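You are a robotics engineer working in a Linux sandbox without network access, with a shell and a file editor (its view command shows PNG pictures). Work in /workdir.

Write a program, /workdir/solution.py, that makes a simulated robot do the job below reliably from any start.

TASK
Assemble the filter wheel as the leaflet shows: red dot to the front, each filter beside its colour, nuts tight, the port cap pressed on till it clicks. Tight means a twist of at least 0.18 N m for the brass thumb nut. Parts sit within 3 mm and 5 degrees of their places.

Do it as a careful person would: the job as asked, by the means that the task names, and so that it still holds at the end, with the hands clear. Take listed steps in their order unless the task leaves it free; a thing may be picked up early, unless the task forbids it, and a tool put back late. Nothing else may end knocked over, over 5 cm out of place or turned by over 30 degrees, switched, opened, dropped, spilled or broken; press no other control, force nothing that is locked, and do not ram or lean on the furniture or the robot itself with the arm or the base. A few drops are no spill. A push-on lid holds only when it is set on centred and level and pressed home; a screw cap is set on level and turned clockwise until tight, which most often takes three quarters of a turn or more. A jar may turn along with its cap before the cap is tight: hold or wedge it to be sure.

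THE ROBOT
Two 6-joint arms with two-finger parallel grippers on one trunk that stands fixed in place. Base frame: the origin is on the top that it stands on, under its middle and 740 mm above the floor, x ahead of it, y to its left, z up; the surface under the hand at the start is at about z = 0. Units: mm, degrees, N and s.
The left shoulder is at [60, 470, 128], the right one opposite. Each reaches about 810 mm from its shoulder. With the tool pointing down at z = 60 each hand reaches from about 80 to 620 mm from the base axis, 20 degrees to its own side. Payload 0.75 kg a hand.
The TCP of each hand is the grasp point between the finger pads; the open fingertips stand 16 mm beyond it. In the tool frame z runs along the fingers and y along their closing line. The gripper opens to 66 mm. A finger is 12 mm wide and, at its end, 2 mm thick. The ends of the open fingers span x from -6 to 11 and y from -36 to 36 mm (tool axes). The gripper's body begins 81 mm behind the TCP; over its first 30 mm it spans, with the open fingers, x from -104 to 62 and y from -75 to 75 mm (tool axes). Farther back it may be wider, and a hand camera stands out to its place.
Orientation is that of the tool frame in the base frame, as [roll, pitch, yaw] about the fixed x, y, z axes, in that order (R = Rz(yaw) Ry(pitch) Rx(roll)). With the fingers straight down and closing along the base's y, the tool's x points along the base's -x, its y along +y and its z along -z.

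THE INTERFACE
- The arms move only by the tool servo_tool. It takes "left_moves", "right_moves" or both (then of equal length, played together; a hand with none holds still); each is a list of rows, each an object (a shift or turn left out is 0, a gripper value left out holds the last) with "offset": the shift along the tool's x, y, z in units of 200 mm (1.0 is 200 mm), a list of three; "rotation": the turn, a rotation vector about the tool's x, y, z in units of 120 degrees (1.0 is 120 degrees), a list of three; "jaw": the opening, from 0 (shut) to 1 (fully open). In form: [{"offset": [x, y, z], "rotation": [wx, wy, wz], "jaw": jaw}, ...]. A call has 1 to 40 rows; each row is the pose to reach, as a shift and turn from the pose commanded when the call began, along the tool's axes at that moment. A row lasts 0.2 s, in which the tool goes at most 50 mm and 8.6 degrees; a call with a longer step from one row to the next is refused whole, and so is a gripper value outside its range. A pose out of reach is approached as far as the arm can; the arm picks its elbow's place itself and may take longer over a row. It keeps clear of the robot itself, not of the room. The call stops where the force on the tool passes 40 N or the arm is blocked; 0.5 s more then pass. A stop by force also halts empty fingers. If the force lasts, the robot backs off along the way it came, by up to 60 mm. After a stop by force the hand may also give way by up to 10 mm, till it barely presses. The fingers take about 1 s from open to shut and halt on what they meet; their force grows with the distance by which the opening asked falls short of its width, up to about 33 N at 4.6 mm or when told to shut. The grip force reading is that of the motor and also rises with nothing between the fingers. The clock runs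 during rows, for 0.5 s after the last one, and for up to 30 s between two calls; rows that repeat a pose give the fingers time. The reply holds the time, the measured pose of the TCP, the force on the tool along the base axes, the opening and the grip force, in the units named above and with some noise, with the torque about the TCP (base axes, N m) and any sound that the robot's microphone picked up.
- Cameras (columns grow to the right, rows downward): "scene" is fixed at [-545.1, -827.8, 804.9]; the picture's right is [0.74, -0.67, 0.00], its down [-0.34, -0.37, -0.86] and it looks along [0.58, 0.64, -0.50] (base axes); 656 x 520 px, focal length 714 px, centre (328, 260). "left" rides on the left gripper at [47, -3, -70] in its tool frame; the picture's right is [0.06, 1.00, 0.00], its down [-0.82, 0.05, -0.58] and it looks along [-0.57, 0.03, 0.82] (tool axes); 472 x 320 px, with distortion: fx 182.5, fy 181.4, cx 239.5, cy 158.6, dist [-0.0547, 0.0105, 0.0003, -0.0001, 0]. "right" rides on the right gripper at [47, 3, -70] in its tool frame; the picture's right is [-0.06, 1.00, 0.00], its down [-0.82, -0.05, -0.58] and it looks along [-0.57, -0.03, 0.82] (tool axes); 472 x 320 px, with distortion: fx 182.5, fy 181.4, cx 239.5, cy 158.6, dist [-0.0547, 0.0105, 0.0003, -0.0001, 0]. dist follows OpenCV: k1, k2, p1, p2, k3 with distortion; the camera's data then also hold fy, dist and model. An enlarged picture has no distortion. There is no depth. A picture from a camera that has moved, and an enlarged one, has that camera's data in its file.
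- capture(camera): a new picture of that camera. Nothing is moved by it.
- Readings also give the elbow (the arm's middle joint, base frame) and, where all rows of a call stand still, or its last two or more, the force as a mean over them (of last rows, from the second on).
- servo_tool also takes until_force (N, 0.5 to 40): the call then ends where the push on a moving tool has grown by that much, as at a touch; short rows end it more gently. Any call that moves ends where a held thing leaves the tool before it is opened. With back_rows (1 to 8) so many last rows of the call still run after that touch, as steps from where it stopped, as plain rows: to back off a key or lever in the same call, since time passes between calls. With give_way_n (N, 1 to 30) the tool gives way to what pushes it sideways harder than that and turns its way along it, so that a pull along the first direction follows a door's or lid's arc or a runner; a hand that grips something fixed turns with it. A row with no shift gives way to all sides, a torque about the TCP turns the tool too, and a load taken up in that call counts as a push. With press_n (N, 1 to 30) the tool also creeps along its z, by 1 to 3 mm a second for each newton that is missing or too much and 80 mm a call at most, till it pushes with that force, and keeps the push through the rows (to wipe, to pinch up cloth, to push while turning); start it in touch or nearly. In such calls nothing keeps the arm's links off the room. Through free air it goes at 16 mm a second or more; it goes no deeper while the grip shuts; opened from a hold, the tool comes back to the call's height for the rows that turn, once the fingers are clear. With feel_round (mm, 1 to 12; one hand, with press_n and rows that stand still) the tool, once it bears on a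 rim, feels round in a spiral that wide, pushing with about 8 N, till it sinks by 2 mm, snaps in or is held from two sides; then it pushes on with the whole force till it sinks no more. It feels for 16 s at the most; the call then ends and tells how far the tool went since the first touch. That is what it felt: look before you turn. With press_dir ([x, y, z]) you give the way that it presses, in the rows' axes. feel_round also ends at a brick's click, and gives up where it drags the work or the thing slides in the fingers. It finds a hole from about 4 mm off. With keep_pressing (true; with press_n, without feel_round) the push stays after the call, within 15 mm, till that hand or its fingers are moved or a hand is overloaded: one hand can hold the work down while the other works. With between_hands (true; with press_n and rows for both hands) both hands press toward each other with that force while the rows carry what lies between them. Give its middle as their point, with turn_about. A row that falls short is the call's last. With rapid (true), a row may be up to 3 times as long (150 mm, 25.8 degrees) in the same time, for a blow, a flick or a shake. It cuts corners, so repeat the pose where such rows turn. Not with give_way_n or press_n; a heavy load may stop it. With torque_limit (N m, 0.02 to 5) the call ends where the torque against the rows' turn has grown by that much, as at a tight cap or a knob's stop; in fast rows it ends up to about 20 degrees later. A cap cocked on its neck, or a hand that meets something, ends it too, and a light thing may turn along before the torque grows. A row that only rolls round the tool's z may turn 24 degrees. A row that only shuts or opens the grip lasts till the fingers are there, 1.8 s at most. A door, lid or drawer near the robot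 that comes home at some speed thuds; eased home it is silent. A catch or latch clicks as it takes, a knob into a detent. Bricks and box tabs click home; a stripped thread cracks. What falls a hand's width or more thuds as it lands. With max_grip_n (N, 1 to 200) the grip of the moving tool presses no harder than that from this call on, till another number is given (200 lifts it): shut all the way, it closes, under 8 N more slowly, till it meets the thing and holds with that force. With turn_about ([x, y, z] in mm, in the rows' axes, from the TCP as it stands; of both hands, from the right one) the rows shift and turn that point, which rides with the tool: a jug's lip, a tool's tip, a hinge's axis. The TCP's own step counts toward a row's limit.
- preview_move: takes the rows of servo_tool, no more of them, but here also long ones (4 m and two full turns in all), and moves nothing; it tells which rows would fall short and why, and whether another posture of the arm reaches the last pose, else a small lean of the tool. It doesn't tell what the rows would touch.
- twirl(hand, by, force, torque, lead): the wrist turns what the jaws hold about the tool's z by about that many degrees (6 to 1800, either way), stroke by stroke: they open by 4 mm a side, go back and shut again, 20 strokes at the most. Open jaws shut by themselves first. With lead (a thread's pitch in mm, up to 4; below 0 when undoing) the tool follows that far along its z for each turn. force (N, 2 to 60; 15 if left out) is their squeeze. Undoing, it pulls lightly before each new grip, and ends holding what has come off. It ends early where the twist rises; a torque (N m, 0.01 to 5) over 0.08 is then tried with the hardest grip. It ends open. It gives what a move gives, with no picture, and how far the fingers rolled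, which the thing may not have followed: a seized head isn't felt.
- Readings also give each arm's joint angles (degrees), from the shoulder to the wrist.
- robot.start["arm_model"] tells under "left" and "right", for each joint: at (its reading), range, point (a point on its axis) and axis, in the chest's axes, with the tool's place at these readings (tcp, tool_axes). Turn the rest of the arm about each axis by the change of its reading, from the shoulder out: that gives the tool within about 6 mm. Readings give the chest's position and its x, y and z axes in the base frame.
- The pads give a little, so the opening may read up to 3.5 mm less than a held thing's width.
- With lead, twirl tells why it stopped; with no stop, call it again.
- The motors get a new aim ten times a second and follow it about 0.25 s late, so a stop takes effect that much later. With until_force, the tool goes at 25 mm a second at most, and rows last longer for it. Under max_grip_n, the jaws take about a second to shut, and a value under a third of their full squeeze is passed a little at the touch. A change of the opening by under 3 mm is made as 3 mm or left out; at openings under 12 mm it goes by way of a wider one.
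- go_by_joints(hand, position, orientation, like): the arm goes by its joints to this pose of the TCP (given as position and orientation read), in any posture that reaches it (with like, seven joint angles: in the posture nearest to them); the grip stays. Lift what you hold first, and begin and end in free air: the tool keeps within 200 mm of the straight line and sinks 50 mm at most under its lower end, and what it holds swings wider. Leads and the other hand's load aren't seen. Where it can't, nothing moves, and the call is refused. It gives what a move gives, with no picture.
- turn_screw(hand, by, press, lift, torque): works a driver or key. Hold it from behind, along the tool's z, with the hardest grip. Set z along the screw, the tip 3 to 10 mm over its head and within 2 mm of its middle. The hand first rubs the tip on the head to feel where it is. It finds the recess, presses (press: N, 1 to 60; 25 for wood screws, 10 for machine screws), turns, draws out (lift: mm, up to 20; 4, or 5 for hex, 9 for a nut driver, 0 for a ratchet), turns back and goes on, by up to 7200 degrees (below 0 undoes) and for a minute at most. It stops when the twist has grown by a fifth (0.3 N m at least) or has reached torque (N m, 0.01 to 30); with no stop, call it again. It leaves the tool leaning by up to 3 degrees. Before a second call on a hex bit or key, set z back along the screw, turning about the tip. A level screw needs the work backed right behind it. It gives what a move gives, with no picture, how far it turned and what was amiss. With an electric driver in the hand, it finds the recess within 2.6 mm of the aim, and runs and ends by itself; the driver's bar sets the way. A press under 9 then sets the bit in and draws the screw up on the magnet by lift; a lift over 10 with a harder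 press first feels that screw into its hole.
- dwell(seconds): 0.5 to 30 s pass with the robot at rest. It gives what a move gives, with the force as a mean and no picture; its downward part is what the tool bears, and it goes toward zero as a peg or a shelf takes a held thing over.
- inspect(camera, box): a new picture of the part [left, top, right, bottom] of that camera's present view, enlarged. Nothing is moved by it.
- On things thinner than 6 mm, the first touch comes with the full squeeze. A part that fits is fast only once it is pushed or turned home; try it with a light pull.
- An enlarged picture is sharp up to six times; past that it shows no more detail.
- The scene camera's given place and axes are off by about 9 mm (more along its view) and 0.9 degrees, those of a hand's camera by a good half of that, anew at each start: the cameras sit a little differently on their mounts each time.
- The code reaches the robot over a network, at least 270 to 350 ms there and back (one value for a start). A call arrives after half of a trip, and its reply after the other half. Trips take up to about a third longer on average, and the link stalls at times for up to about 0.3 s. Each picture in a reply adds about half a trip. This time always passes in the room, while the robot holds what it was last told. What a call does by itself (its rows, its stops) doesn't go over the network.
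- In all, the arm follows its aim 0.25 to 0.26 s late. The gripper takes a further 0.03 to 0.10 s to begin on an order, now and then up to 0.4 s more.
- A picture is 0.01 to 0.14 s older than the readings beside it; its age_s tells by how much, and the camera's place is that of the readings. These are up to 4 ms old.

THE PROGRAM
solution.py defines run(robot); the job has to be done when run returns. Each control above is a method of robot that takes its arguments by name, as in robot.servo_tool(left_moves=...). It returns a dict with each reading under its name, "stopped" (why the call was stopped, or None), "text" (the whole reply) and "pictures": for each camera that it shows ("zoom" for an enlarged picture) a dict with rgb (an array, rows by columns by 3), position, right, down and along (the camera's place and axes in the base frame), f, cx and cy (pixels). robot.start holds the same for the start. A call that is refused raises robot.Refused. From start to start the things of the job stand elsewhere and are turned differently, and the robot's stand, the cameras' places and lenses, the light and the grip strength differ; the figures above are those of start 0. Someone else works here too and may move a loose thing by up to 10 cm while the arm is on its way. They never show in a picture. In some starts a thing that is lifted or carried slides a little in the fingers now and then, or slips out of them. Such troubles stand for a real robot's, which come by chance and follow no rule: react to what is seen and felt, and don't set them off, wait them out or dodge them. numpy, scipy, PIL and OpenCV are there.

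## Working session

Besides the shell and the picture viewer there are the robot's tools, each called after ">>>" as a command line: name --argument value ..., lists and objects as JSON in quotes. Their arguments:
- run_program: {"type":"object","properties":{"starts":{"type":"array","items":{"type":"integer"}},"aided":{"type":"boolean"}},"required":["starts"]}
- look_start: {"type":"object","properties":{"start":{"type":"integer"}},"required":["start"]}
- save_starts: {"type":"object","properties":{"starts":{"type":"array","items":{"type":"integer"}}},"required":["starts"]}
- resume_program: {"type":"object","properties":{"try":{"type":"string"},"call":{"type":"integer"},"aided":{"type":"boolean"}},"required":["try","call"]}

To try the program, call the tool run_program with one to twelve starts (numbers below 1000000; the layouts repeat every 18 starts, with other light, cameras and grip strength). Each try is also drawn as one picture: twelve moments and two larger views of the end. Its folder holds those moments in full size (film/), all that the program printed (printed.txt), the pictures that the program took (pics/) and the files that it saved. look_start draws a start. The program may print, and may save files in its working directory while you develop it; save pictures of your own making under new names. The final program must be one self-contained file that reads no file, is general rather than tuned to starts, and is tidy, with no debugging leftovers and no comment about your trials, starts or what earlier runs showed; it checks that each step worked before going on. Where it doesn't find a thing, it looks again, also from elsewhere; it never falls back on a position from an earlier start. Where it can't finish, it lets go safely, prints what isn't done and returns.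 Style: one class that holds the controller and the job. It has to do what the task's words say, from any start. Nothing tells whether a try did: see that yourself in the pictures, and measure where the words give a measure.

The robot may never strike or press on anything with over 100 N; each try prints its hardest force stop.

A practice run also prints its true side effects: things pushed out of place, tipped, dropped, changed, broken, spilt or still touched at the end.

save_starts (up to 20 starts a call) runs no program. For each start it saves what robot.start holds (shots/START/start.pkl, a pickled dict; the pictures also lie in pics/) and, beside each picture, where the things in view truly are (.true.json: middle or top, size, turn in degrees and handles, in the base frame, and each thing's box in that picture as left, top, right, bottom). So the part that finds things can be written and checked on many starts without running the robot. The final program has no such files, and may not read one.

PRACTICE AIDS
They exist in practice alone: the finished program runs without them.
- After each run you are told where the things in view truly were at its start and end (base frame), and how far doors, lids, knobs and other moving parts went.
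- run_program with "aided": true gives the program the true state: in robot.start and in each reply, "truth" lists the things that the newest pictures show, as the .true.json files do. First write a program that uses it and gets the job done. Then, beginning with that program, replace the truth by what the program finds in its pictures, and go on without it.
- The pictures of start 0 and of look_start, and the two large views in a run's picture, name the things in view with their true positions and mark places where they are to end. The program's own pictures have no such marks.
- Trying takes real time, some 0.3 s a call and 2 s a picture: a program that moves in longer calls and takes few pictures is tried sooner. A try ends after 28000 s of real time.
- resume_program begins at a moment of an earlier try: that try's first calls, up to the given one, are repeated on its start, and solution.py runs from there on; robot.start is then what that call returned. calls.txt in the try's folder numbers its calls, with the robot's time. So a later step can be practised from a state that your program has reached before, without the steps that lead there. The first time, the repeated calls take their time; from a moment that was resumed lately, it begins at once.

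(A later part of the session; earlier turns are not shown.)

```bash
cd /workdir && ls && cat build.sh && wc -l src/*.py && cat src/a_geo.py
```

```text
build.sh
dev
ext.py
mont.py
pics
runs
shots
solution.py
src
src_v1
start0
cd /workdir; cat src/a_geo.py src/b_parts.py src/c_ctl.py src/d_job.py src/${1:-z_dev}.py > solution.py; python3 -m pyflakes solution.py 2>/dev/null; python3 -c "import ast;ast.parse(open('solution.py').read())"
  498 src/a_geo.py
   77 src/b_parts.py
  352 src/c_ctl.py
  399 src/d_job.py
   52 src/z_dev.py
 1378 total
"""Assemble the filter wheel: bush, pocket wheel, eight cells, cover, three nuts, port cap.

Both arms are first calibrated against the base of the filter wheel, seen by their hand cameras.
Every part is then found by its look, measured by fitting its edges, picked up, measured again
in the fingers, set on its seat, and checked there.

Lengths are in mm and poses are 4 x 4 matrices. The origin of a part is the middle of its
underside. That of the base is the foot of its shaft, and its front lies toward -x.
"""
from collections import namedtuple

import cv2
import numpy as np
from scipy.optimize import least_squares
from scipy.spatial.transform import Rotation


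# ---------------------------------------------------------------- poses

def frame(position=(0, 0, 0), turn=(0, 0, 0)):
    """The pose with this position and this rotation vector (degrees)."""
    pose = np.eye(4)
    pose[:3, :3] = cv2.Rodrigues(np.radians(np.asarray(turn, float)))[0]
    pose[:3, 3] = position
    return pose


def yawed(angle, position=(0, 0, 0)):
    return frame(position, (0, 0, angle))


def raised(pose, by):
    return frame((0, 0, by)) @ pose


def invert(pose):
    inverse = np.eye(4)
    inverse[:3, :3] = pose[:3, :3].T
    inverse[:3, 3] = -pose[:3, :3].T @ pose[:3, 3]
    return inverse


def transform(pose, points):
    return np.asarray(points, float) @ pose[:3, :3].T + pose[:3, 3]


def difference(origin, pose):
    """Shift and rotation vector (degrees) from origin to pose, along the axes of origin."""
    step = invert(origin) @ pose
    return np.r_[step[:3, 3], Rotation.from_matrix(step[:3, :3]).as_rotvec(degrees=True)]


def yaw_of(pose):
    return np.degrees(np.arctan2(-pose[0, 1], pose[1, 1]))


def yaw_toward(way):
    return np.degrees(np.arctan2(way[1], way[0]))


def tilt_of(pose):
    return np.degrees(np.arccos(np.clip(pose[2, 2], -1, 1)))


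def levelled(pose):
    return yawed(yaw_of(pose), pose[:3, 3])


def wrap(angle):
    return (angle + 180) % 360 - 180


def downward(position, yaw, lean=0):
    """The tool pointing down; at yaw 0 its camera looks ahead, and a lean swings it that way."""
    return yawed(yaw, position) @ frame(turn=(0, 180 - lean, 0))


def span(limit, step):
    return np.arange(-int(limit / step), int(limit / step) + 1) * step


def grid(xs, ys, zs):
    return np.stack(np.meshgrid(xs, ys, zs, indexing="ij"), -1).reshape(-1, 3).astype(float)


# ---------------------------------------------------------------- shapes
# An edge point is a row (x, y, z, tangent). A solid is an upright cylinder (x, y, foot, top, r).

def ring(x, y, z, radius, count=24):
    angle = (np.arange(count) + 0.5) * 2 * np.pi / count
    cos, sin, zero = np.cos(angle), np.sin(angle), np.zeros(count)
    return np.c_[x + radius * cos, y + radius * sin, z + zero, -sin, cos, zero]


def line(start, end, count):
    way = np.subtract(end, start, dtype=float)
    share = (np.arange(count)[:, None] + 1) / (count + 1)
    return np.c_[start + share * way, np.tile(way / np.linalg.norm(way), (count, 1))]


def triangle(tip, back, half_width, z):
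    corners = [(tip, 0, z), (back, half_width, z), (back, -half_width, z)]
    return np.vstack([line(corners[i - 1], corners[i], 4) for i in range(3)])


def hidden(points, eye, solids):
    """Which of the points lie behind one of the solids."""
    ray = eye - points
    behind = np.zeros(len(points), bool)
    for x, y, foot, top, radius in solids:
        levels = (np.array([[foot], [top]]) - points[:, 2]) / (ray[:, 2] + 1e-9)
        enter, leave = levels.min(0).clip(0, 1), levels.max(0).clip(0, 1)
        start = points[:, :2] - (x, y)
        nearest = -(start * ray[:, :2]).sum(1) / ((ray[:, :2] ** 2).sum(1) + 1e-9)
        miss = np.linalg.norm(start + nearest.clip(enter, leave)[:, None] * ray[:, :2], axis=1)
        behind |= (leave > enter + 1e-4) & (miss < radius - 0.03)
    return behind


def outline(eye, solids, marks=()):
    """The edge points of the solids, and the marks on them, that the eye sees."""
    edges = list(marks)
    for x, y, foot, top, radius in solids:
        count = int(np.clip(3 * radius, 12, 64))
        edges += [ring(x, y, top, radius, count), ring(x, y, foot, radius, count)]
        toward = np.arctan2(eye[1] - y, eye[0] - x)
        aside = np.arccos(min(radius / np.hypot(eye[0] - x, eye[1] - y), 1))
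        for angle in (toward - aside, toward + aside) if aside > 0 else ():
            flank = (x + radius * np.cos(angle), y + radius * np.sin(angle))
            edges.append(line((*flank, foot), (*flank, top), int(np.clip((top - foot) / 2, 1, 8))))
    edges = np.vstack(edges)
    return edges[~hidden(edges[:, :3], eye, solids)]


def recess(eye, radius, mouth, floor):
    """What the eye sees of the edge round the floor of a hole, through the hole's mouth."""
    edge = ring(0, 0, floor, radius, 32)
    share = (mouth - floor) / (eye[2] - floor + 1e-9)
    through = edge[:, :2] + share * (eye[:2] - edge[:, :2])
    return edge[(0 < share < 1) & (np.linalg.norm(through, axis=1) < radius - 0.4)]


def posed(shape, stance):
    """The shape, turned and shifted to this stance."""
    def edges(eye):
        own = shape(transform(invert(stance), eye))
        return np.c_[transform(stance, own[:, :3]), own[:, 3:] @ stance[:3, :3].T]
    return edges


def screened(shape, solids):
    """The shape without the edges that these solids hide."""
    def edges(eye):
        own = shape(eye)
        return own[~hidden(own[:, :3], eye, solids)]
    return edges


TABLE_TO_BASE = 26.3
POSTS = ((-62.0, 62.0), (-62.0, -62.0), (68.0, 0.0))
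POST_TOP, STUD_TOP, SHAFT_TOP = 34.9, 49.65, 32.4
POST_SOLIDS = [solid for x, y in POSTS
               for solid in ((x, y, 0, POST_TOP, 5.96), (x, y, POST_TOP, STUD_TOP - 1, 2.98))]
SHAFT_SOLID = (0, 0, 0, SHAFT_TOP - 1.4, 5.9)
PORT_X = -42.0


def base_edges(eye):
    marks = [ring(PORT_X, 0, 1.26, 14.1), ring(PORT_X, 0, 1.26, 10.21),
             triangle(-72.9, -61.4, 6.66, 0)]
    marks += [ring(x, y, STUD_TOP, 1.92, 8) for x, y in POSTS]
    marks += [line((x, -72, -1.93), (x, 72, -1.93), 20) for x in (-75.7, 79.5) if eye[0] / x < 1]
    marks += [line((-72, y, -1.93), (74, y, -1.93), 20) for y in (-75.55, 75.55) if eye[1] / y < 1]
    return outline(eye, [*POST_SOLIDS, SHAFT_SOLID], marks)


WHEEL_TOP, POCKET_FLOOR, BUSH_HEIGHT = 7.1, 1.9, 10.0
POCKET_WAYS = [-np.array([np.cos(k * np.pi / 4), np.sin(k * np.pi / 4)]) for k in range(8)]
WHEEL_SOLIDS = [(0, 0, 0, WHEEL_TOP, 58.36), (0, 0, WHEEL_TOP, 22, 12.9)]
EYELET_TOP, PORT_TOP, KNOB_X = 3.8, 15.8, 5.0
COVER_SOLIDS = [(KNOB_X, 0, 10.4, 24, 14.97), (PORT_X, 0, 5.8, PORT_TOP, 13.12),
                (PORT_X, 0, 5, 5.8, 16.58), *[(x, y, 0.6, EYELET_TOP, 7.46) for x, y in POSTS]]


def wheel_edges(eye):
    marks = [triangle(-12.9, -6.16, 3.88, 22)]
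    marks += [ring(*21.46 * way, WHEEL_TOP, 5.17, 10) for way in POCKET_WAYS]
    marks += [ring(*42 * way, WHEEL_TOP, 13.76) for way in POCKET_WAYS[1:]]
    return outline(eye, WHEEL_SOLIDS, marks)


def cover_edges(eye):
    marks = [ring(PORT_X, 0, PORT_TOP, 10.37)]
    marks += [ring(x, y, EYELET_TOP, 3.54, 12) for x, y in POSTS]
    marks += [line((x, -74, 3.7), (x, 74, 3.7), 12) for x in (-74, 78.2)]
    marks += [line((-74, y, 3.7), (78, y, 3.7), 12) for y in (-74, 74)]
    return outline(eye, COVER_SOLIDS, marks)


def bush_edges(eye):
    upper, lower = ring(0, 0, 8.95, 6.15, 32), ring(0, 0, 0.74, 6.15, 32)
    facing = upper[:, :2] @ eye[:2] / np.hypot(*eye[:2])
    steep = eye[2] > np.hypot(*eye[:2])
    return np.vstack([outline(eye, [(0, 0, 0.3, 9.5, 11)]),
                      upper[steep & (facing > 2)], lower[steep & (facing < -3)]])


def cell_edges(eye):
    rims = [ring(0, 0, z, 10.12, 32) for z in (0.3, 15)]
    return np.vstack([outline(eye, [(0, 0, 0.5, 15, 12.7)], rims),
                      recess(eye, 10.12, 15, 12), recess(eye, 10.12, 0, 3)])


def nut_edges(eye):
    return outline(eye, [(0, 0, 3.4, 14, 12.75), (0, 0, 0, 3.4, 7.8)],
                   [ring(0, 0, 0, 3.8, 24), ring(0, 0, 14, 3.34, 24)])


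def cap_edges(eye):
    return np.vstack([outline(eye, [(0, 0, 0.8, 11.6, 16.78)], [ring(0, 0, 0.8, 13.6, 40)]),
                      recess(eye, 13.3, 0.8, 8)])


FINGER_CORNERS = np.array([(8.47, 0, 16), (8.47, 1.4, 16), (13.69, 11.9, -10.04), (-1.73, 0, 16.07),
                           (-20.31, 4.9, -39.8), (13.46, 28.6, -30), (-23, 5, -55),
                           (16, 60, -45), (-46, 60, -70), (-46, 5, -70)])


def finger_corners(gap):
    return [(FINGER_CORNERS + (0, gap / 2, 0)) * (1, side, 1) for side in (1, -1)]


def finger_edges(gap):
    return np.vstack([line(corners[a], corners[b], count) for corners in finger_corners(gap)
                      for a, b, count in ((0, 3, 8), (1, 2, 22), (3, 4, 22))])


def hand_points(gap):
    """Points on the outside of the fingers, the hand's camera and the gripper's body."""
    points = [grid((25, 47, 70), (-22, 0, 22), [-46]),
              grid(np.linspace(-104, 62, 7), span(75, 25), [-81])]
    for rise, thickness in ((0, 2), (7, 4.5), (14, 7.2), (26, 12), (36, 20), (46, 29), (60, 45)):
        across = np.linspace(-2 - rise / 3, 9 + min(rise, 25) / 5, 4)
        points.append(grid(across, (-gap / 2 - thickness, gap / 2 + thickness), [16 - rise]))
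    return np.vstack(points)


def pinch(spot, yaw, lean=0, aside=2.5):
    """The tool with the spot between its fingertips, aside mm off its axis toward the camera."""
    return downward(spot, yaw, lean) @ frame((-aside, 0, -12))


def box(pose, reach, height):
    return transform(pose, grid((-reach, reach), (-reach, reach), (0, height)))


def placed(pose, solids):
    return [(*transform(pose, (x, y, foot)), top + pose[2, 3], radius)
            for x, y, foot, top, radius in solids]


def crowding(points, solids, margin):
    """A measure of how far the points come within margin of the solids."""
    x, y, _, top, radius = np.transpose(solids)
    aside = np.hypot(points[:, :1] - x, points[:, 1:2] - y) - radius
    room = np.maximum(aside, points[:, 2:] - top).min(1)
    return (np.maximum(1 - room / margin, 0) ** 2).sum()


# ---------------------------------------------------------------- pictures
# A view is a picture as the robot gives it, with "pose" (where its camera truly was), "blind"
# (the pixels that show the fingers or what they hold) and "pixels" (the picture as floats).

def camera_pose(picture):
    pose = frame(picture["position"])
    axes = np.array([picture["right"], picture["down"], picture["along"]]).T
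    pose[:3, :3] = Rotation.from_matrix(axes).as_matrix()
    return pose


def project(view, points):
    """Column and row of points that are given in the camera's frame."""
    flat = points[..., :2] / np.maximum(points[..., 2:], 1e-3)
    if "dist" in view:
        k1, k2, p1, p2, k3 = view["dist"]
        x, y = flat[..., 0], flat[..., 1]
        square = np.minimum(x * x + y * y, 4)
        gain = 1 + square * (k1 + square * (k2 + square * k3))
        flat = np.stack([x * gain + 2 * p1 * x * y + p2 * (square + 2 * x * x),
                         y * gain + p1 * (square + 2 * y * y) + 2 * p2 * x * y], -1)
    pixels = flat * (view["f"], view.get("fy", view["f"])) + (view["cx"] - 0.5, view["cy"] - 0.5)
    return np.clip(pixels, -3e4, 3e4)


def paint(view, mask, points):
    """Fill the convex hull of points that are given in the camera's frame."""
    hull = cv2.convexHull(project(view, points).round().astype(np.int32))
    return cv2.fillConvexPoly(mask, hull, 1)


def lookup(view, image, pixels):
    """The image's values at the pixels, and which of the pixels are in open sight."""
    size = np.array(view["blind"].shape[::-1])
    index = pixels.round().astype(int).clip(0, size - 1)
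    rows, columns = index[..., 1], index[..., 0]
    inside = ((index > 2) & (index < size - 3)).all(-1)
    return image[rows, columns], inside & ~view["blind"][rows, columns]


def edge_normals(view, seen, edges):
    points = transform(seen, edges[:, :3])
    pixels = project(view, points)
    along = project(view, points + 0.1 * edges[:, 3:] @ seen[:3, :3].T) - pixels
    along /= np.linalg.norm(along, axis=1)[:, None] + 1e-9
    return pixels, np.c_[along[:, 1], -along[:, 0]]


def sweep(view, shape, pose, shifts, turns=((0, 0, 0),), blur=1.5):
    """Of these shifts and turns of the pose, the one that lays the shape best on edges."""
    smooth = cv2.GaussianBlur(view["pixels"], (0, 0), blur)
    slopes = np.stack([cv2.Sobel(smooth, -1, 1, 0), cv2.Sobel(smooth, -1, 0, 1)], -1) * blur
    best_score, best = -1.0, pose
    for turn in turns:
        turned = pose @ frame(turn=turn)
        seen = invert(view["pose"]) @ turned
        edges = shape(invert(seen)[:3, 3])
        edges = edges[::1 + len(edges) // 200]
        normals = edge_normals(view, seen, edges)[1]
        slope, clear = lookup(view, slopes,
                              project(view, transform(seen, edges[:, :3] + shifts[:, None])))
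        across = np.linalg.norm(np.einsum("spcd,pd->spc", slope, normals), axis=-1)
        scores = (np.minimum(across, 100) * clear).sum(1)
        if scores.max() > best_score:
            best_score, best = scores.max(), turned @ frame(shifts[scores.argmax()])
    return best


def nearest_edges(view, pixels, normals, reach):
    """How far along each normal the nearest clear edge lies (NaN where there is none)."""
    steps = np.arange(-reach - 1.5, reach + 1.51, 0.5)
    profile = 0
    for aside in (-1, 0, 1):
        spots = pixels[:, None] + steps[:, None] * normals[:, None]
        spots = (spots + aside * normals[:, None, ::-1] * (-1, 1)).astype(np.float32)
        profile = profile + cv2.remap(view["pixels"], spots[..., 0], spots[..., 1],
                                      cv2.INTER_CUBIC, borderMode=cv2.BORDER_REPLICATE) / 3
    rise = profile[:, 4:] - profile[:, :-4] + profile[:, 3:-1] - profile[:, 1:-3]
    rise, steps = np.linalg.norm(rise, axis=2), steps[3:-3]
    before, at, after = rise[:, :-2], rise[:, 1:-1], rise[:, 2:]
    peak = (at > before) & (at >= after) & (at > 18)
    merit = peak * np.minimum(at, 120) * np.exp(-0.5 * (steps / (0.6 * reach)) ** 2)
    best = np.arange(len(pixels)), merit.argmax(1)
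    bend = np.minimum(before[best] - 2 * at[best] + after[best], -1e-6)
    offsets = steps[best[1]] + 0.25 * (before[best] - after[best]) / bend
    return np.where(peak.any(1), offsets, np.nan)


def fit(view, shape, pose, spread, reaches=(5, 3, 2, 2)):
    """Refine a pose that is good to within spread (3 shifts, 3 turns) on the shape's edges.

    Gives the pose, the share of the edge points in sight that match, and the information matrix.
    """
    guess, stiffness = pose, np.diag(np.asarray(spread, float) ** -2)
    to_camera = invert(view["pose"])
    for reach in reaches:
        edges = shape(invert(to_camera @ pose)[:3, 3])
        pixels, normals = edge_normals(view, to_camera @ pose, edges)
        clear = lookup(view, view["blind"], pixels)[1]
        if clear.sum() < 20:
            return guess, 0.0, np.zeros((6, 6))
        offsets = nearest_edges(view, pixels[clear], normals[clear], reach)
        found = np.flatnonzero(clear)[np.isfinite(offsets)]
        points, normals = edges[found, :3], normals[found]
        aims = (pixels[found] * normals).sum(1) + offsets[np.isfinite(offsets)]
        for _ in range(4):
            here, *nudged = [
                (project(view, transform(to_camera @ pose, points + nudge)) * normals).sum(1)
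                for nudge in np.vstack([np.zeros(3), np.eye(3) * 0.01])]
            slope = (np.array(nudged) - here).T / 0.01
            slope = np.c_[slope, np.radians(np.cross(points, slope))]
            misses = aims - here
            weighted = slope.T / (1 + (4 * misses / reach) ** 2)
            information = weighted @ slope
            step = np.linalg.solve(information + stiffness,
                                   weighted @ misses - stiffness @ difference(guess, pose))
            pose = pose @ frame(step[:3], step[3:])
    return pose, (abs(misses) < 0.45 * reaches[-1]).sum() / clear.sum(), information


def measure(view, shape, pose, doubt, turn_doubt, spread):
    """Fit a shape that stands within doubt mm and turn_doubt degrees of the pose."""
    pixel = max(np.linalg.norm(view["pose"][:3, 3] - pose[:3, 3]) / view["f"], 0.2)
    for shift, turn, blur in ((max(doubt / 6, 3 * pixel), 4.0, 2.5), (pixel, 0.5, 1.2)):
        shifts = grid(span(doubt, shift), span(doubt, shift), [0])
        pose = sweep(view, shape, pose, shifts, grid([0], [0], span(turn_doubt, turn)), blur)
        doubt, turn_doubt = min(1.2 * shift, doubt), min(turn_doubt, 3)
    return fit(view, shape, pose, spread, (7, 4, 3, 3, 3))[:2]


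def weights(information):
    """The matrix that scales the miss of a fitted pose to its standard deviations."""
    spread = np.linalg.inv(information + 1e-4 * np.eye(6)) + np.diag([0.2] * 3 + [0.08] * 3) ** 2
    return np.linalg.cholesky(np.linalg.inv(spread)).T


# ---------------------------------------------------------------- the table from above

MAP_STEP = 2.0
MAP = np.stack(np.meshgrid(np.arange(-20, 680, MAP_STEP), span(620, MAP_STEP), indexing="ij"), -1)


def distances(spot):
    return np.linalg.norm(MAP - spot[:2], axis=-1)


def at(image, spots):
    """The values of an image laid out on MAP at these places."""
    index = ((np.asarray(spots)[..., :2] - MAP[0, 0]) / MAP_STEP).round().astype(int)
    index = index.clip(0, np.array(MAP.shape[:2]) - 1)
    return image[index[..., 0], index[..., 1]]


def top_view(view, height):
    """The view laid out on MAP at this height, taking the table round about as white.

    Gives hue, saturation, brightness, and a weight that is 0 out of sight and 1 from right above.
    """
    points = np.dstack([MAP, np.broadcast_to(height, MAP.shape[:2])])
    seen = transform(invert(view["pose"]), points)
    colour, clear = lookup(view, cv2.GaussianBlur(view["pixels"], (0, 0), 0.7), project(view, seen))
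    steepness = (view["pose"][2, 3] - height) / np.linalg.norm(seen, axis=-1)
    weight = (clear & (seen[..., 2] > 0) & (steepness > 0.45)) * steepness ** 4
    table = (weight > 0) & (abs(MAP[..., 0] - 270) < 230) & (abs(MAP[..., 1]) < 480)
    white = np.percentile(colour[table], 70, axis=0) if table.any() else 255
    colour = (colour / (white + 1e-3)).astype(np.float32)
    hue, saturation, _ = cv2.split(cv2.cvtColor(colour, cv2.COLOR_RGB2HSV))
    bright = colour.mean(2)
    bare = ((weight > 0) & (saturation < 0.15) & (bright > 0.6)).astype(np.float32)
    around = (cv2.blur(bright * bare, (35, 35)) + 0.02) / (cv2.blur(bare, (35, 35)) + 0.02)
    return hue, saturation, bright / around, weight


def ramp(values, low, high):
    return np.clip((values - low) / (high - low), 0, 1)


def hued(middle, width):
    return lambda hue, saturation, bright: ((abs(wrap(hue - middle)) < width)
                                            * ramp(saturation, 0.15, 0.4))


def greyish(hue, saturation, bright):
    return ramp(bright, 0.9, 0.65) * ramp(bright, 0.2, 0.35) * ramp(saturation, 0.35, 0.2)


def blackish(hue, saturation, bright):
    return ramp(bright, 0.8, 0.5) * ramp(saturation * bright, 0.15, 0.08)


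def whitish(hue, saturation, bright):
    return ramp(bright, 0.95, 1.2) * ramp(saturation, 0.3, 0.15)


def slate(hue, saturation, bright):
    return (abs(hue - 205) < 18) * (saturation > 0.2) * (bright < 0.8)


def annulus(inner, outer):
    steps = span(outer, MAP_STEP)
    distance = np.hypot(*np.meshgrid(steps, steps))
    inside = (distance >= inner) & (distance <= outer)
    return inside.astype(np.float32) / inside.sum()


def likeness(layers, colour, hole, radius):
    """For each place on MAP, how much more this ring has the colour than what lies round it."""
    kernels = annulus(hole, radius - 1), annulus(radius + 4, radius + 9), annulus(0, hole / 2)
    total, weights_seen = 0, 0.02
    for *tones, weight in layers:
        clear = (weight > 0).astype(np.float32)
        tint = colour(*tones).astype(np.float32) * clear
        shares, sights = [], []
        for kernel in kernels:
            sights.append(cv2.filter2D(clear, -1, kernel))
            shares.append(cv2.filter2D(tint, -1, kernel) / (sights[-1] + 1e-3))
        weight = weight * ramp(sights[0], 0.5, 1)
        rest = (shares[1] + shares[2]) / 2 if hole else shares[1]
        total, weights_seen = total + weight * (shares[0] - rest), weights_seen + weight
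    return total / weights_seen


def peaks(scores, least, apart):
    """The places on MAP where the scores peak, best first."""
    scores, found = scores.copy(), []
    while scores.max() > least and len(found) < 6:
        found.append(MAP.reshape(-1, 2)[scores.argmax()])
        scores[distances(found[-1]) < apart] = 0
    return found
```

```bash
cd /workdir && cat src/b_parts.py
```

```text
# ---------------------------------------------------------------- the parts
# A part is found as a ring (hole, radius) of its colour. It reaches extent mm from its origin,
# and is pinched at grip, where it is width wide. It belongs at seat on its carrier, which it first
# meets entry mm higher; rest mm above its seat it stops, till it is screwed or pressed home.

Part = namedtuple("Part", "name edges colour hole radius extent width height grip "
                          "carrier seat entry rest", defaults=[0.0])

CELL_COLOURS = {"red": hued(0, 10), "orange": hued(22, 10), "yellow": hued(51, 8),
                "green": hued(130, 22), "teal": hued(183, 14), "blue": hued(227, 15),
                "purple": hued(267, 20), "grey": greyish}
BUSH = Part("bush", bush_edges, whitish, 6.5, 11.5, 11, 22, BUSH_HEIGHT, (0, 0, 6.7),
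            "base", (0, 0, 0), SHAFT_TOP)
WHEEL = Part("wheel", wheel_edges, blackish, 0, 58, 59, 25.8, 22, (0, 0, 15.5),
             "base", (0, 0, BUSH_HEIGHT), SHAFT_TOP - BUSH_HEIGHT)
CELLS = [Part(f"{name} cell", cell_edges, colour, 0, 11 if name == "grey" else 12.7, 13, 25.4, 15,
              (0, 0, 12.2), "wheel", (*42 * way, POCKET_FLOOR), WHEEL_TOP - POCKET_FLOOR)
         for (name, colour), way in zip(CELL_COLOURS.items(), POCKET_WAYS)]
COVER = Part("cover", cover_edges, blackish, 0, 15, 108, 30, 24, (KNOB_X, 0, 17),
             "base", (0, 0, POST_TOP), STUD_TOP - POST_TOP)
BRASS, NUT_SEAT = hued(39, 9), POST_TOP + EYELET_TOP
NUTS = [Part(f"{name} nut", nut_edges, BRASS, 0, 12.8, 13, 25.8, 14, (0, 0, 8),
             "base", (*post, NUT_SEAT), STUD_TOP - NUT_SEAT, 6.0)
        for name, post in zip(("left", "right", "back"), POSTS)]
CAP = Part("port cap", cap_edges, CELL_COLOURS["red"], 0, 16.8, 17, 33.6, 12, (0, 0, 7.5),
           "cover", (PORT_X, 0, 7.8), PORT_TOP - 7.8, 4.0)
STEPS = [BUSH, WHEEL, *CELLS, COVER, *NUTS, CAP]
KEYED = (WHEEL, COVER)             # these have to be turned the right way
REVERSIBLE = (BUSH, *CELLS)        # these are alike either way up


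def hull(part, margin=0.0):
    """Points on the upper and lower rims of a round part."""
    return np.vstack([ring(0, 0, z, part.extent + margin)[:, :3]
                      for z in (-margin, part.height + margin)])


def lowest(part, pose):
    return transform(pose, hull(part))[:, 2].min()


def stances(part):
    """The ways in which the part may lie about the place where its colour is seen."""
    if part in KEYED:
        return [frame((-x, 0, 0)) for x in ((KNOB_X, PORT_X) if part is COVER else (0,))]
    tilts = (0, 90, 25, 50) if part in REVERSIBLE else (0, 180, 90, 25, 50, 130, 155)
    poses = [frame(turn=(0, tilt, 0)) @ frame((0, 0, -part.height / 2)) for tilt in tilts]
    return [raised(pose, -lowest(part, pose)) for pose in poses]


def recognise(view, part, anchor, screens):
    """The pose of the part near the anchor that best explains the view, or None."""
    best_merit, best_match, best = 0, 0, None
    for stance in stances(part):
        tipped = 1 < tilt_of(stance) < 179
        if tipped and best_match > 0.75:
            break
        shape = screened(posed(part.edges, stance), placed(invert(anchor), screens))
        spread = (3, 3, 3, 2, 10, 3) if tipped else (3, 3, 1, 0.5, 0.5, 3 if part in KEYED else 0.1)
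        pose, match = measure(view, shape, anchor, 10, 180 * (tipped or part in KEYED), spread)
        merit = (match - 0.6) * len(shape(transform(invert(pose), view["pose"][:3, 3])))
        if merit > best_merit:
            best_merit, best_match, best = merit, match, pose @ stance
    if part is WHEEL and best is not None:
        best = measure(view, part.edges, red_to_front(view, best), 2, 2, spread)[0]
    return best


def red_to_front(view, wheel):
    """Of the wheel's eight like turns, the one that has its dots where they belong."""
    dots = transform(wheel, [(*21.46 * way, 0) for way in POCKET_WAYS])
    *tones, weight = [at(layer, dots) for layer in top_view(view, wheel[2, 3] + WHEEL_TOP)]
    likes = np.array([cell.colour(*tones) for cell in CELLS[:7]]) * (weight > 0)
    votes = [np.trace(np.roll(likes, -turn, axis=1)) + 0.5 * (turn == 0) for turn in range(8)]
    return wheel @ yawed(45 * np.argmax(votes))
```

```bash
cd /workdir && cat src/c_ctl.py
```

```text
# ---------------------------------------------------------------- the robot

HANDS = ("left", "right")
SIDE = {"left": 1, "right": -1}
DRIVEN = [0, 1, 3, 4, 5, 6]        # the joints of the seven read that move
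WRIST_TO_TCP = 200.0
ARM_REACH = 597.0                  # shoulder to wrist, with the elbow still a little bent
ROLL_LIMIT = 155.0
FULL_GAP = 66.0
FINGERTIP = 16.0
TRAVEL = 135.0                     # the TCP's height between places
HOVER = 9.0                        # how far above its entry a part is lined up
OPENING, RELEASE = 8.0, 3.5        # the room beside each finger, in taking and in letting go
PAD_MIDDLE = 2.5
NUT_GRIP, STROKE = 21.5, 300.0
FERRY_COST = 30.0
CLUTTER_HEIGHT = 45.0
ROBOT_SOLIDS = [(0, 0, 0, 70, 47), (-10, 0, 0, 400, 32),
                *[(60, y, 0, top, radius) for y in (-470, 470) for top, radius in ((20, 100), (170, 60))]]
SURVEYS = [((90, 270, 0), (170, 170, -130), (230, 130, 0), (370, 130, 0), (450, 320, 0), (250, 330, 0)),
           ((200, 300, 160), (220, 130, 180), (360, 60, 180), (400, 280, 180), (430, 170, 50), (300, 380, 60))]
# A joint's aim differs from its reading by LAG, and by the friction's PLAY along its last way.
LAG = np.array([0.0, -0.5, -0.42, 0.0, -0.08, 0.0])
PLAY = np.array([0.11, 0.6, 0.38, 0.1, 0.15, 0.1])
SHAKE = np.array([0.6, 1.56, -1.08, 0.66, 0.78, 1.08])      # a swing that frees it from friction


class FilterWheelJob:
    """Holds the calibrated controller of both arms, and does the job with it."""

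    def __init__(self, robot):
        self.robot = robot
        self.reading = robot.start
        self.chain, self.mount, self.shoulder = {}, {}, {}
        self.faults = {hand: np.zeros(12) for hand in HANDS}
        self.aim = {}
        chest = np.array(robot.start["chest position"])
        for hand in HANDS:
            model = {key: np.array(robot.start["arm_model"][hand][key])
                     for key in ("at", "point", "axis", "tcp", "tool_axes")}
            axes = model["axis"][DRIVEN]
            tool = frame(model["tcp"] + chest)
            tool[:3, :3] = Rotation.from_matrix(model["tool_axes"].T).as_matrix()
            self.chain[hand] = (model["at"][DRIVEN], model["point"][DRIVEN] + chest,
                                axes / np.linalg.norm(axes, axis=1)[:, None], tool)
            self.shoulder[hand] = model["point"][1] + chest
            self.mount[hand] = (invert(self.read_pose(hand))
                                @ camera_pose(robot.start["pictures"][hand]))
            self.aim[hand] = self.joints(hand) + LAG
        self.sightings = []
        self.base = self.wheel = self.cover = None
        self.layers, self.clutter, self.surveys = [], [], 0
        self.fitted = []

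    # ------------------------------------------------------------ kinematics

    def forward(self, hand, joints):
        """The tool's pose at these joint angles, and how it moves per degree of each."""
        rest, points, axes, tool = self.chain[hand]
        pose, lines = np.eye(4), []
        for angle, point, axis in zip(joints - rest, points, axes):
            lines.append((transform(pose, point), pose[:3, :3] @ axis))
            step = frame(turn=axis * angle)
            step[:3, 3] = point - step[:3, :3] @ point
            pose = pose @ step
        pose = pose @ tool
        points, axes = np.array(lines).swapaxes(0, 1)
        return pose, np.vstack([np.radians(np.cross(axes, pose[:3, 3] - points)).T, axes.T])

    def inverse(self, hand, pose, joints):
        for _ in range(25):
            here, slope = self.forward(hand, joints)
            miss = (difference(here, pose).reshape(2, 3) @ here[:3, :3].T).ravel()
            step = np.linalg.solve(slope, miss)
            joints = joints + step.clip(-12, 12)
            if abs(step).max() < 1e-3:
                break
        return joints

    def wrist_offset(self, hand, pose):
        return transform(pose, (0, 0, -WRIST_TO_TCP)) - self.shoulder[hand]

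    def rough_posture(self, hand, pose):
        wrist = self.wrist_offset(hand, pose)
        waist = np.degrees(np.arctan2(-SIDE[hand] * wrist[1], wrist[0]))
        return np.array([waist, 15, 80, 0, 85, wrap(waist + SIDE[hand] * yaw_of(pose))])

    def can_reach(self, hand, pose):
        return (110 < np.linalg.norm(self.wrist_offset(hand, pose)) <= ARM_REACH - 4
                and abs(self.rough_posture(hand, pose)[5]) < ROLL_LIMIT)

    def posture(self, hand, pose):
        """The joint readings at which the tool truly has this pose."""
        if np.linalg.norm(self.wrist_offset(hand, pose)) > ARM_REACH + 2:
            raise RuntimeError(f"the {hand} arm cannot reach {pose[:3, 3].round()}")
        return self.inverse(hand, pose, self.rough_posture(hand, pose)) - self.faults[hand][:6]

    def within_reach(self, hand, pose):
        """The pose, drawn in toward the shoulder at the same height if it lies too far out."""
        wrist = self.wrist_offset(hand, pose)
        most = np.sqrt((ARM_REACH - 0.5) ** 2 - wrist[2] ** 2)
        excess = max(1 - most / np.linalg.norm(wrist[:2]), 0)
        return frame((*-excess * wrist[:2], 0)) @ pose

    def read_pose(self, hand):
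        turn = Rotation.from_euler("xyz", self.reading[hand + "_orientation"], degrees=True)
        return frame(self.reading[hand + "_position"], turn.as_rotvec(degrees=True))

    def joints(self, hand, read_pose=None):
        """The joint readings, refined by the finer reading of the pose."""
        rough = np.array(self.reading[hand + "_joint angles"])[DRIVEN]
        return self.inverse(hand, self.read_pose(hand) if read_pose is None else read_pose, rough)

    def tool(self, hand, joints=None):
        """Where the tool truly is (or would be at these joint readings)."""
        joints = self.joints(hand) if joints is None else joints
        return self.forward(hand, joints + self.faults[hand][:6])[0]

    def true_mount(self, hand):
        return self.mount[hand] @ frame(self.faults[hand][6:9], self.faults[hand][9:])

    def gap(self, hand):
        return self.reading[hand + "_finger_gap"]

    # ------------------------------------------------------------ motion

    def learn_aim(self, hand, lead=0, share=1.0):
        """Correct what is believed of the motors' aim by where the joints have come to rest."""
        surprise = self.joints(hand) + LAG + lead - self.aim[hand]
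        self.aim[hand] = self.aim[hand] + surprise - (1 - share) * surprise.clip(-0.6, 0.6)

    def servo(self, hand, aims, gap=None, **options):
        """Give the motors these aims, one to a row."""
        first = difference(*(self.forward(hand, aim)[0] for aim in (self.aim[hand], aims[0])))
        count = int(max(np.linalg.norm(first[:3]) / 45, np.linalg.norm(first[3:]) / 8)) + 1
        aims = [*np.linspace(self.aim[hand], aims[0], count + 1)[1:], *aims[1:]]
        while aims:
            batch, aims = aims[:24], aims[24:]
            origin = self.forward(hand, self.aim[hand])[0]
            steps = [difference(origin, self.forward(hand, aim)[0]) for aim in batch]
            rows = [{"offset": (step[:3] / 200).tolist(), "rotation": (step[3:] / 120).tolist()}
                    for step in steps]
            if gap is not None:
                rows[0]["jaw"] = float(np.clip(gap / FULL_GAP, 0, 1))
            self.reading = self.robot.servo_tool(**{hand + "_moves": rows}, **options)
            self.aim[hand] = batch[-1]
            if self.reading["stopped"]:
                self.learn_aim(hand)
                raise RuntimeError(f"the {hand} arm was stopped: {self.reading['stopped']}")

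    def set_gap(self, hand, gap):
        self.servo(hand, [self.aim[hand]], gap)

    def relax(self, hand):
        """Aim at where the arm is, so that it neither pushes nor creeps on."""
        self.servo(hand, [self.joints(hand) + LAG])

    def roll(self, hand, angle, step, **options):
        """Turn the hand clockwise about its own axis. Gives the twist that it then meets."""
        angles = np.linspace(0, angle, int(abs(angle) / step) + 2)[1:]
        rows = [{"rotation": [0, 0, float(angle) / 120]} for angle in angles]
        self.reading = self.robot.servo_tool(**{hand + "_moves": rows}, **options)
        self.aim[hand] = self.aim[hand] - SIDE[hand] * angle * np.eye(6)[5]
        if self.reading["stopped"]:
            self.learn_aim(hand)
        return self.reading[hand + "_ft_torque"][2]

    def follow(self, hand, path, gap=None, free=True):
        """Run through these joint readings, leading each joint by its play."""
        aims, last, way = [], self.joints(hand), np.zeros(6)
        for joints in path:
            moving = abs(joints - last) > 0.012
            way = np.where(moving, np.sign(joints - last), way)
            last = np.where(moving, joints, last)
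            aims.append(joints + LAG + way * PLAY)
        self.servo(hand, aims + aims[-1:], gap)
        if free:
            self.learn_aim(hand, way * PLAY, 0.35)

    def move(self, hand, pose, stride=28.0, **options):
        """Go to the pose along a straight line, by stride mm a row."""
        start, end = self.joints(hand), self.posture(hand, pose)
        origin = self.tool(hand, start)[:3, 3]
        shares = np.linspace(0, 1, 9)
        swing = [self.tool(hand, start + share * (end - start)) for share in shares]
        turn = 8 * max(np.linalg.norm(difference(*pair)[3:]) for pair in zip(swing, swing[1:]))
        count = int(max(np.linalg.norm(pose[:3, 3] - origin) / stride, turn / 6)) + 1
        path = []
        for share in np.arange(1, count) / count:
            joints = start + share * (end - start) + self.faults[hand][:6]
            between = self.forward(hand, joints)[0]
            between[:3, 3] = origin + share * (pose[:3, 3] - origin)
            between = self.within_reach(hand, between)
            path.append(self.inverse(hand, between, joints) - self.faults[hand][:6])
        self.follow(hand, path + [end], **options)

    def rise(self, hand, height=TRAVEL, **options):
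        """Go straight up, at first slowly, if the TCP is below this height."""
        pose = self.tool(hand)
        if pose[2, 3] < height - 5:
            for by, stride in ((min(20, height - pose[2, 3]), 8), (height - pose[2, 3], 28)):
                self.move(hand, self.within_reach(hand, raised(pose, by)), stride, **options)

    def travel(self, hand, pose, **options):
        """Go to the pose by way of the travel height, with the other arm out of the way."""
        for other in HANDS:
            if other != hand and SIDE[other] * self.tool(other)[1, 3] < 400:
                self.park(other)
        self.rise(hand)
        self.move(hand, self.within_reach(hand, raised(pose, max(TRAVEL - pose[2, 3], 0))), **options)
        if pose[2, 3] < TRAVEL:
            self.move(hand, self.within_reach(hand, pose), 20)

    def park(self, hand):
        self.rise(hand)
        self.move(hand, downward((260, SIDE[hand] * 430, 220), 0))

    def arrive(self, hand, pose, slack=(1.5, 2.5, 1.6)):
        """Come down onto the pose, and anew if the joints stick too far from it."""
        for _ in range(5):
            self.move(hand, self.within_reach(hand, raised(pose, 12)), 15)
            self.move(hand, pose, 5)
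            dbg("arrive", difference(pose, self.tool(hand)))
            if (abs(difference(pose, self.tool(hand))[:3]) < slack).all():
                break

    def dip(self, hand, joints):
        """The turn of the shoulder that lowers the tool by a millimetre."""
        return np.eye(6)[1] / -self.forward(hand, joints)[1][2, 1]

    def line_up(self, hand, pose, slack=0.55, turn_slack=1.0):
        """From just above, line the tool up so that the shoulder alone can lower it to the pose.

        The joints stick and slip by a millimetre or so, and land more exactly from a dying swing.
        The wrist makes up for what the arm has missed.
        """
        goal = self.posture(hand, pose)
        slope = self.forward(hand, goal)[1]
        slope = slope - np.outer(slope[:, 1], slope[2] / slope[2, 1])
        level = [0, 1, 5]
        self.follow(hand, np.linspace(self.joints(hand), goal - HOVER * self.dip(hand, goal), 5)[1:])
        for _ in range(8):
            joints = self.joints(hand)
            step = (goal - joints) * (1, 0, 1, 1, 1, 1)
            miss = slope @ step
            dbg("line", miss, self.tool(hand)[2, 3] - pose[2, 3])
            if np.hypot(*miss[:2]) < slack and abs(miss[5]) < turn_slack and abs(miss[3:5]).max() < 1:
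                break
            step[:3] *= abs(step[:3]) * np.linalg.norm(slope[:2, :3], axis=0) > 1.5
            step[3:] = np.linalg.solve(slope[level, 3:], (miss - slope[:, :3] @ step[:3])[level])
            step[3:] *= abs(step[3:]) > (slack / 6, slack / 6, turn_slack / 2)
            swings = [SHAKE * (step != 0) * (1 - row / 12) * (-1) ** (row // 2) for row in range(13)]
            self.servo(hand, joints + step + LAG + np.array(swings))
            believed = self.aim[hand]
            self.learn_aim(hand, share=0.5)
            self.aim[hand] = np.where(step != 0, self.aim[hand], believed)

    # ------------------------------------------------------------ seeing

    def look(self, camera, around=None):
        """A view by this camera; enlarged so as just to hold the points around, if given."""
        box = None if around is None else self.box_around(camera, around)
        reply = (self.robot.capture(camera=camera) if box is None
                 else self.robot.inspect(camera=camera, box=box))
        view = dict(next(iter(reply["pictures"].values())))
        view["pixels"] = view["rgb"].astype(np.float32)
        view["pose"] = camera_pose(view)
        view["camera"] = camera
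        blind = np.zeros(view["rgb"].shape[:2], np.uint8)
        if camera in HANDS:
            view["joints"] = self.joints(camera, view["pose"] @ invert(self.mount[camera]))
            view["pose"] = self.camera_at(camera, view["joints"])
            for corners in finger_corners(self.gap(camera)):
                paint(view, blind, transform(invert(self.true_mount(camera)), corners))
        margin = int(5 + view["f"] / 100)
        view["blind"] = cv2.dilate(blind, np.ones((margin, margin))) > 0
        return view

    def camera_at(self, hand, joints=None):
        return self.tool(hand, joints) @ self.true_mount(hand)

    def box_around(self, hand, points):
        picture = self.robot.start["pictures"][hand]
        size = np.array(picture["rgb"].shape[1::-1])
        pixels = project(picture, transform(invert(self.camera_at(hand)), points)).clip(0, size)
        share = max(((np.ptp(pixels, axis=0) + 10) / size).max(), 1 / 6)
        if share > 0.8:
            return None
        corner = (pixels.min(0) + pixels.max(0) - share * size) / 2
        corner = corner.clip(0, size * (1 - share))
        return [int(value) for value in (*corner, *corner + share * size)]

    # ------------------------------------------------------------ calibration

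    def sight_fingers(self, view):
        """Measure where the camera sits on the hand, by the open fingers in its picture."""
        hand = view["camera"]
        mount, edges = self.true_mount(hand), finger_edges(self.gap(hand))
        view = dict(view, pose=mount, blind=np.zeros_like(view["blind"]))
        shifts = grid(span(12, 1.5), span(12, 1.5), span(24, 2)) @ mount[:3, :3].T
        tool = sweep(view, lambda eye: edges, np.eye(4), shifts)
        tool, match, information = fit(view, lambda eye: edges, tool, (5, 5, 5, 1, 1, 1))
        if match > 0.8:
            self.sightings.append((hand, None, invert(mount) @ tool, weights(information)))
            self.faults[hand][6:] = difference(self.mount[hand], invert(tool) @ mount)
        return match > 0.8

    def sight_base(self, hand, doubt):
        """Measure the base from where the hand is, when it is known to within doubt mm."""
        view = self.look(hand)
        shifts = grid(span(doubt, 3), span(doubt, 3), [0])
        base = sweep(view, base_edges, self.base, shifts, grid([0], [0], span(doubt / 4, 3)))
        base = fit(view, base_edges, base, (8, 8, 8, 3, 3, 3), (7, 5, 3, 2))[0]
        view = self.look(hand, transform(base, grid((-78, 80), (-78, 78), (0, 40))))
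        base, match, information = fit(view, base_edges, base, (8, 8, 8, 3, 3, 3), (3, 2, 2))
        if match > 0.65:
            seen = invert(view["pose"]) @ base
            self.sightings.append((hand, view["joints"], seen, weights(information)))
        return match > 0.65

    def adjust(self):
        """Find the joint offsets, camera mounts and base pose that explain all sightings."""
        usual = np.tile([3, 1, 1, 3, 3, 3, 4, 4, 7, 0.5, 0.5, 0.5], 2)

        def misses(values):
            self.faults = dict(zip(HANDS, values[:24].reshape(2, 12).copy()))
            self.base = yawed(values[26], (*values[24:26], TABLE_TO_BASE))
            rows = [weight @ (difference(np.eye(4), self.true_mount(hand) @ seen) if joints is None
                              else difference(self.base, self.camera_at(hand, joints) @ seen))
                    for hand, joints, seen, weight in self.sightings]
            return np.concatenate([*rows, values[:24] / usual, (values[24:] - start[24:]) / 50])

        start = np.r_[(*self.faults.values(), self.base[:2, 3], yaw_of(self.base))]
        misses(least_squares(misses, start, loss="soft_l1", ftol=1e-4).x)

    def calibrate(self, hand):
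        """Look at the base from all round, from near and from far, till the arm is known."""
        home = yaw_toward(self.base[:2, 3] - self.shoulder[hand][:2])
        count = 0
        for turn, back, height, lean in ((0, 20, 190, 0), (70, 40, 130, 0), (140, 20, 140, 0),
                                         (0, 50, 130, 0), (-70, 40, 130, 0), (-140, 20, 140, 0),
                                         (-20, 140, 125, 0), (0, 220, 170, 10)):
            over = yawed(home + turn, (*self.base[:2, 3], height))
            pose = downward(transform(over, (-back, 0, 0)), home + turn, lean)
            self.move(hand, self.within_reach(hand, pose))
            if self.sight_base(hand, (60, 30, 15)[min(count, 2)]):
                count += 1
                self.adjust()
        if count < 4:
            raise RuntimeError(f"the {hand} camera does not make out the base")
```

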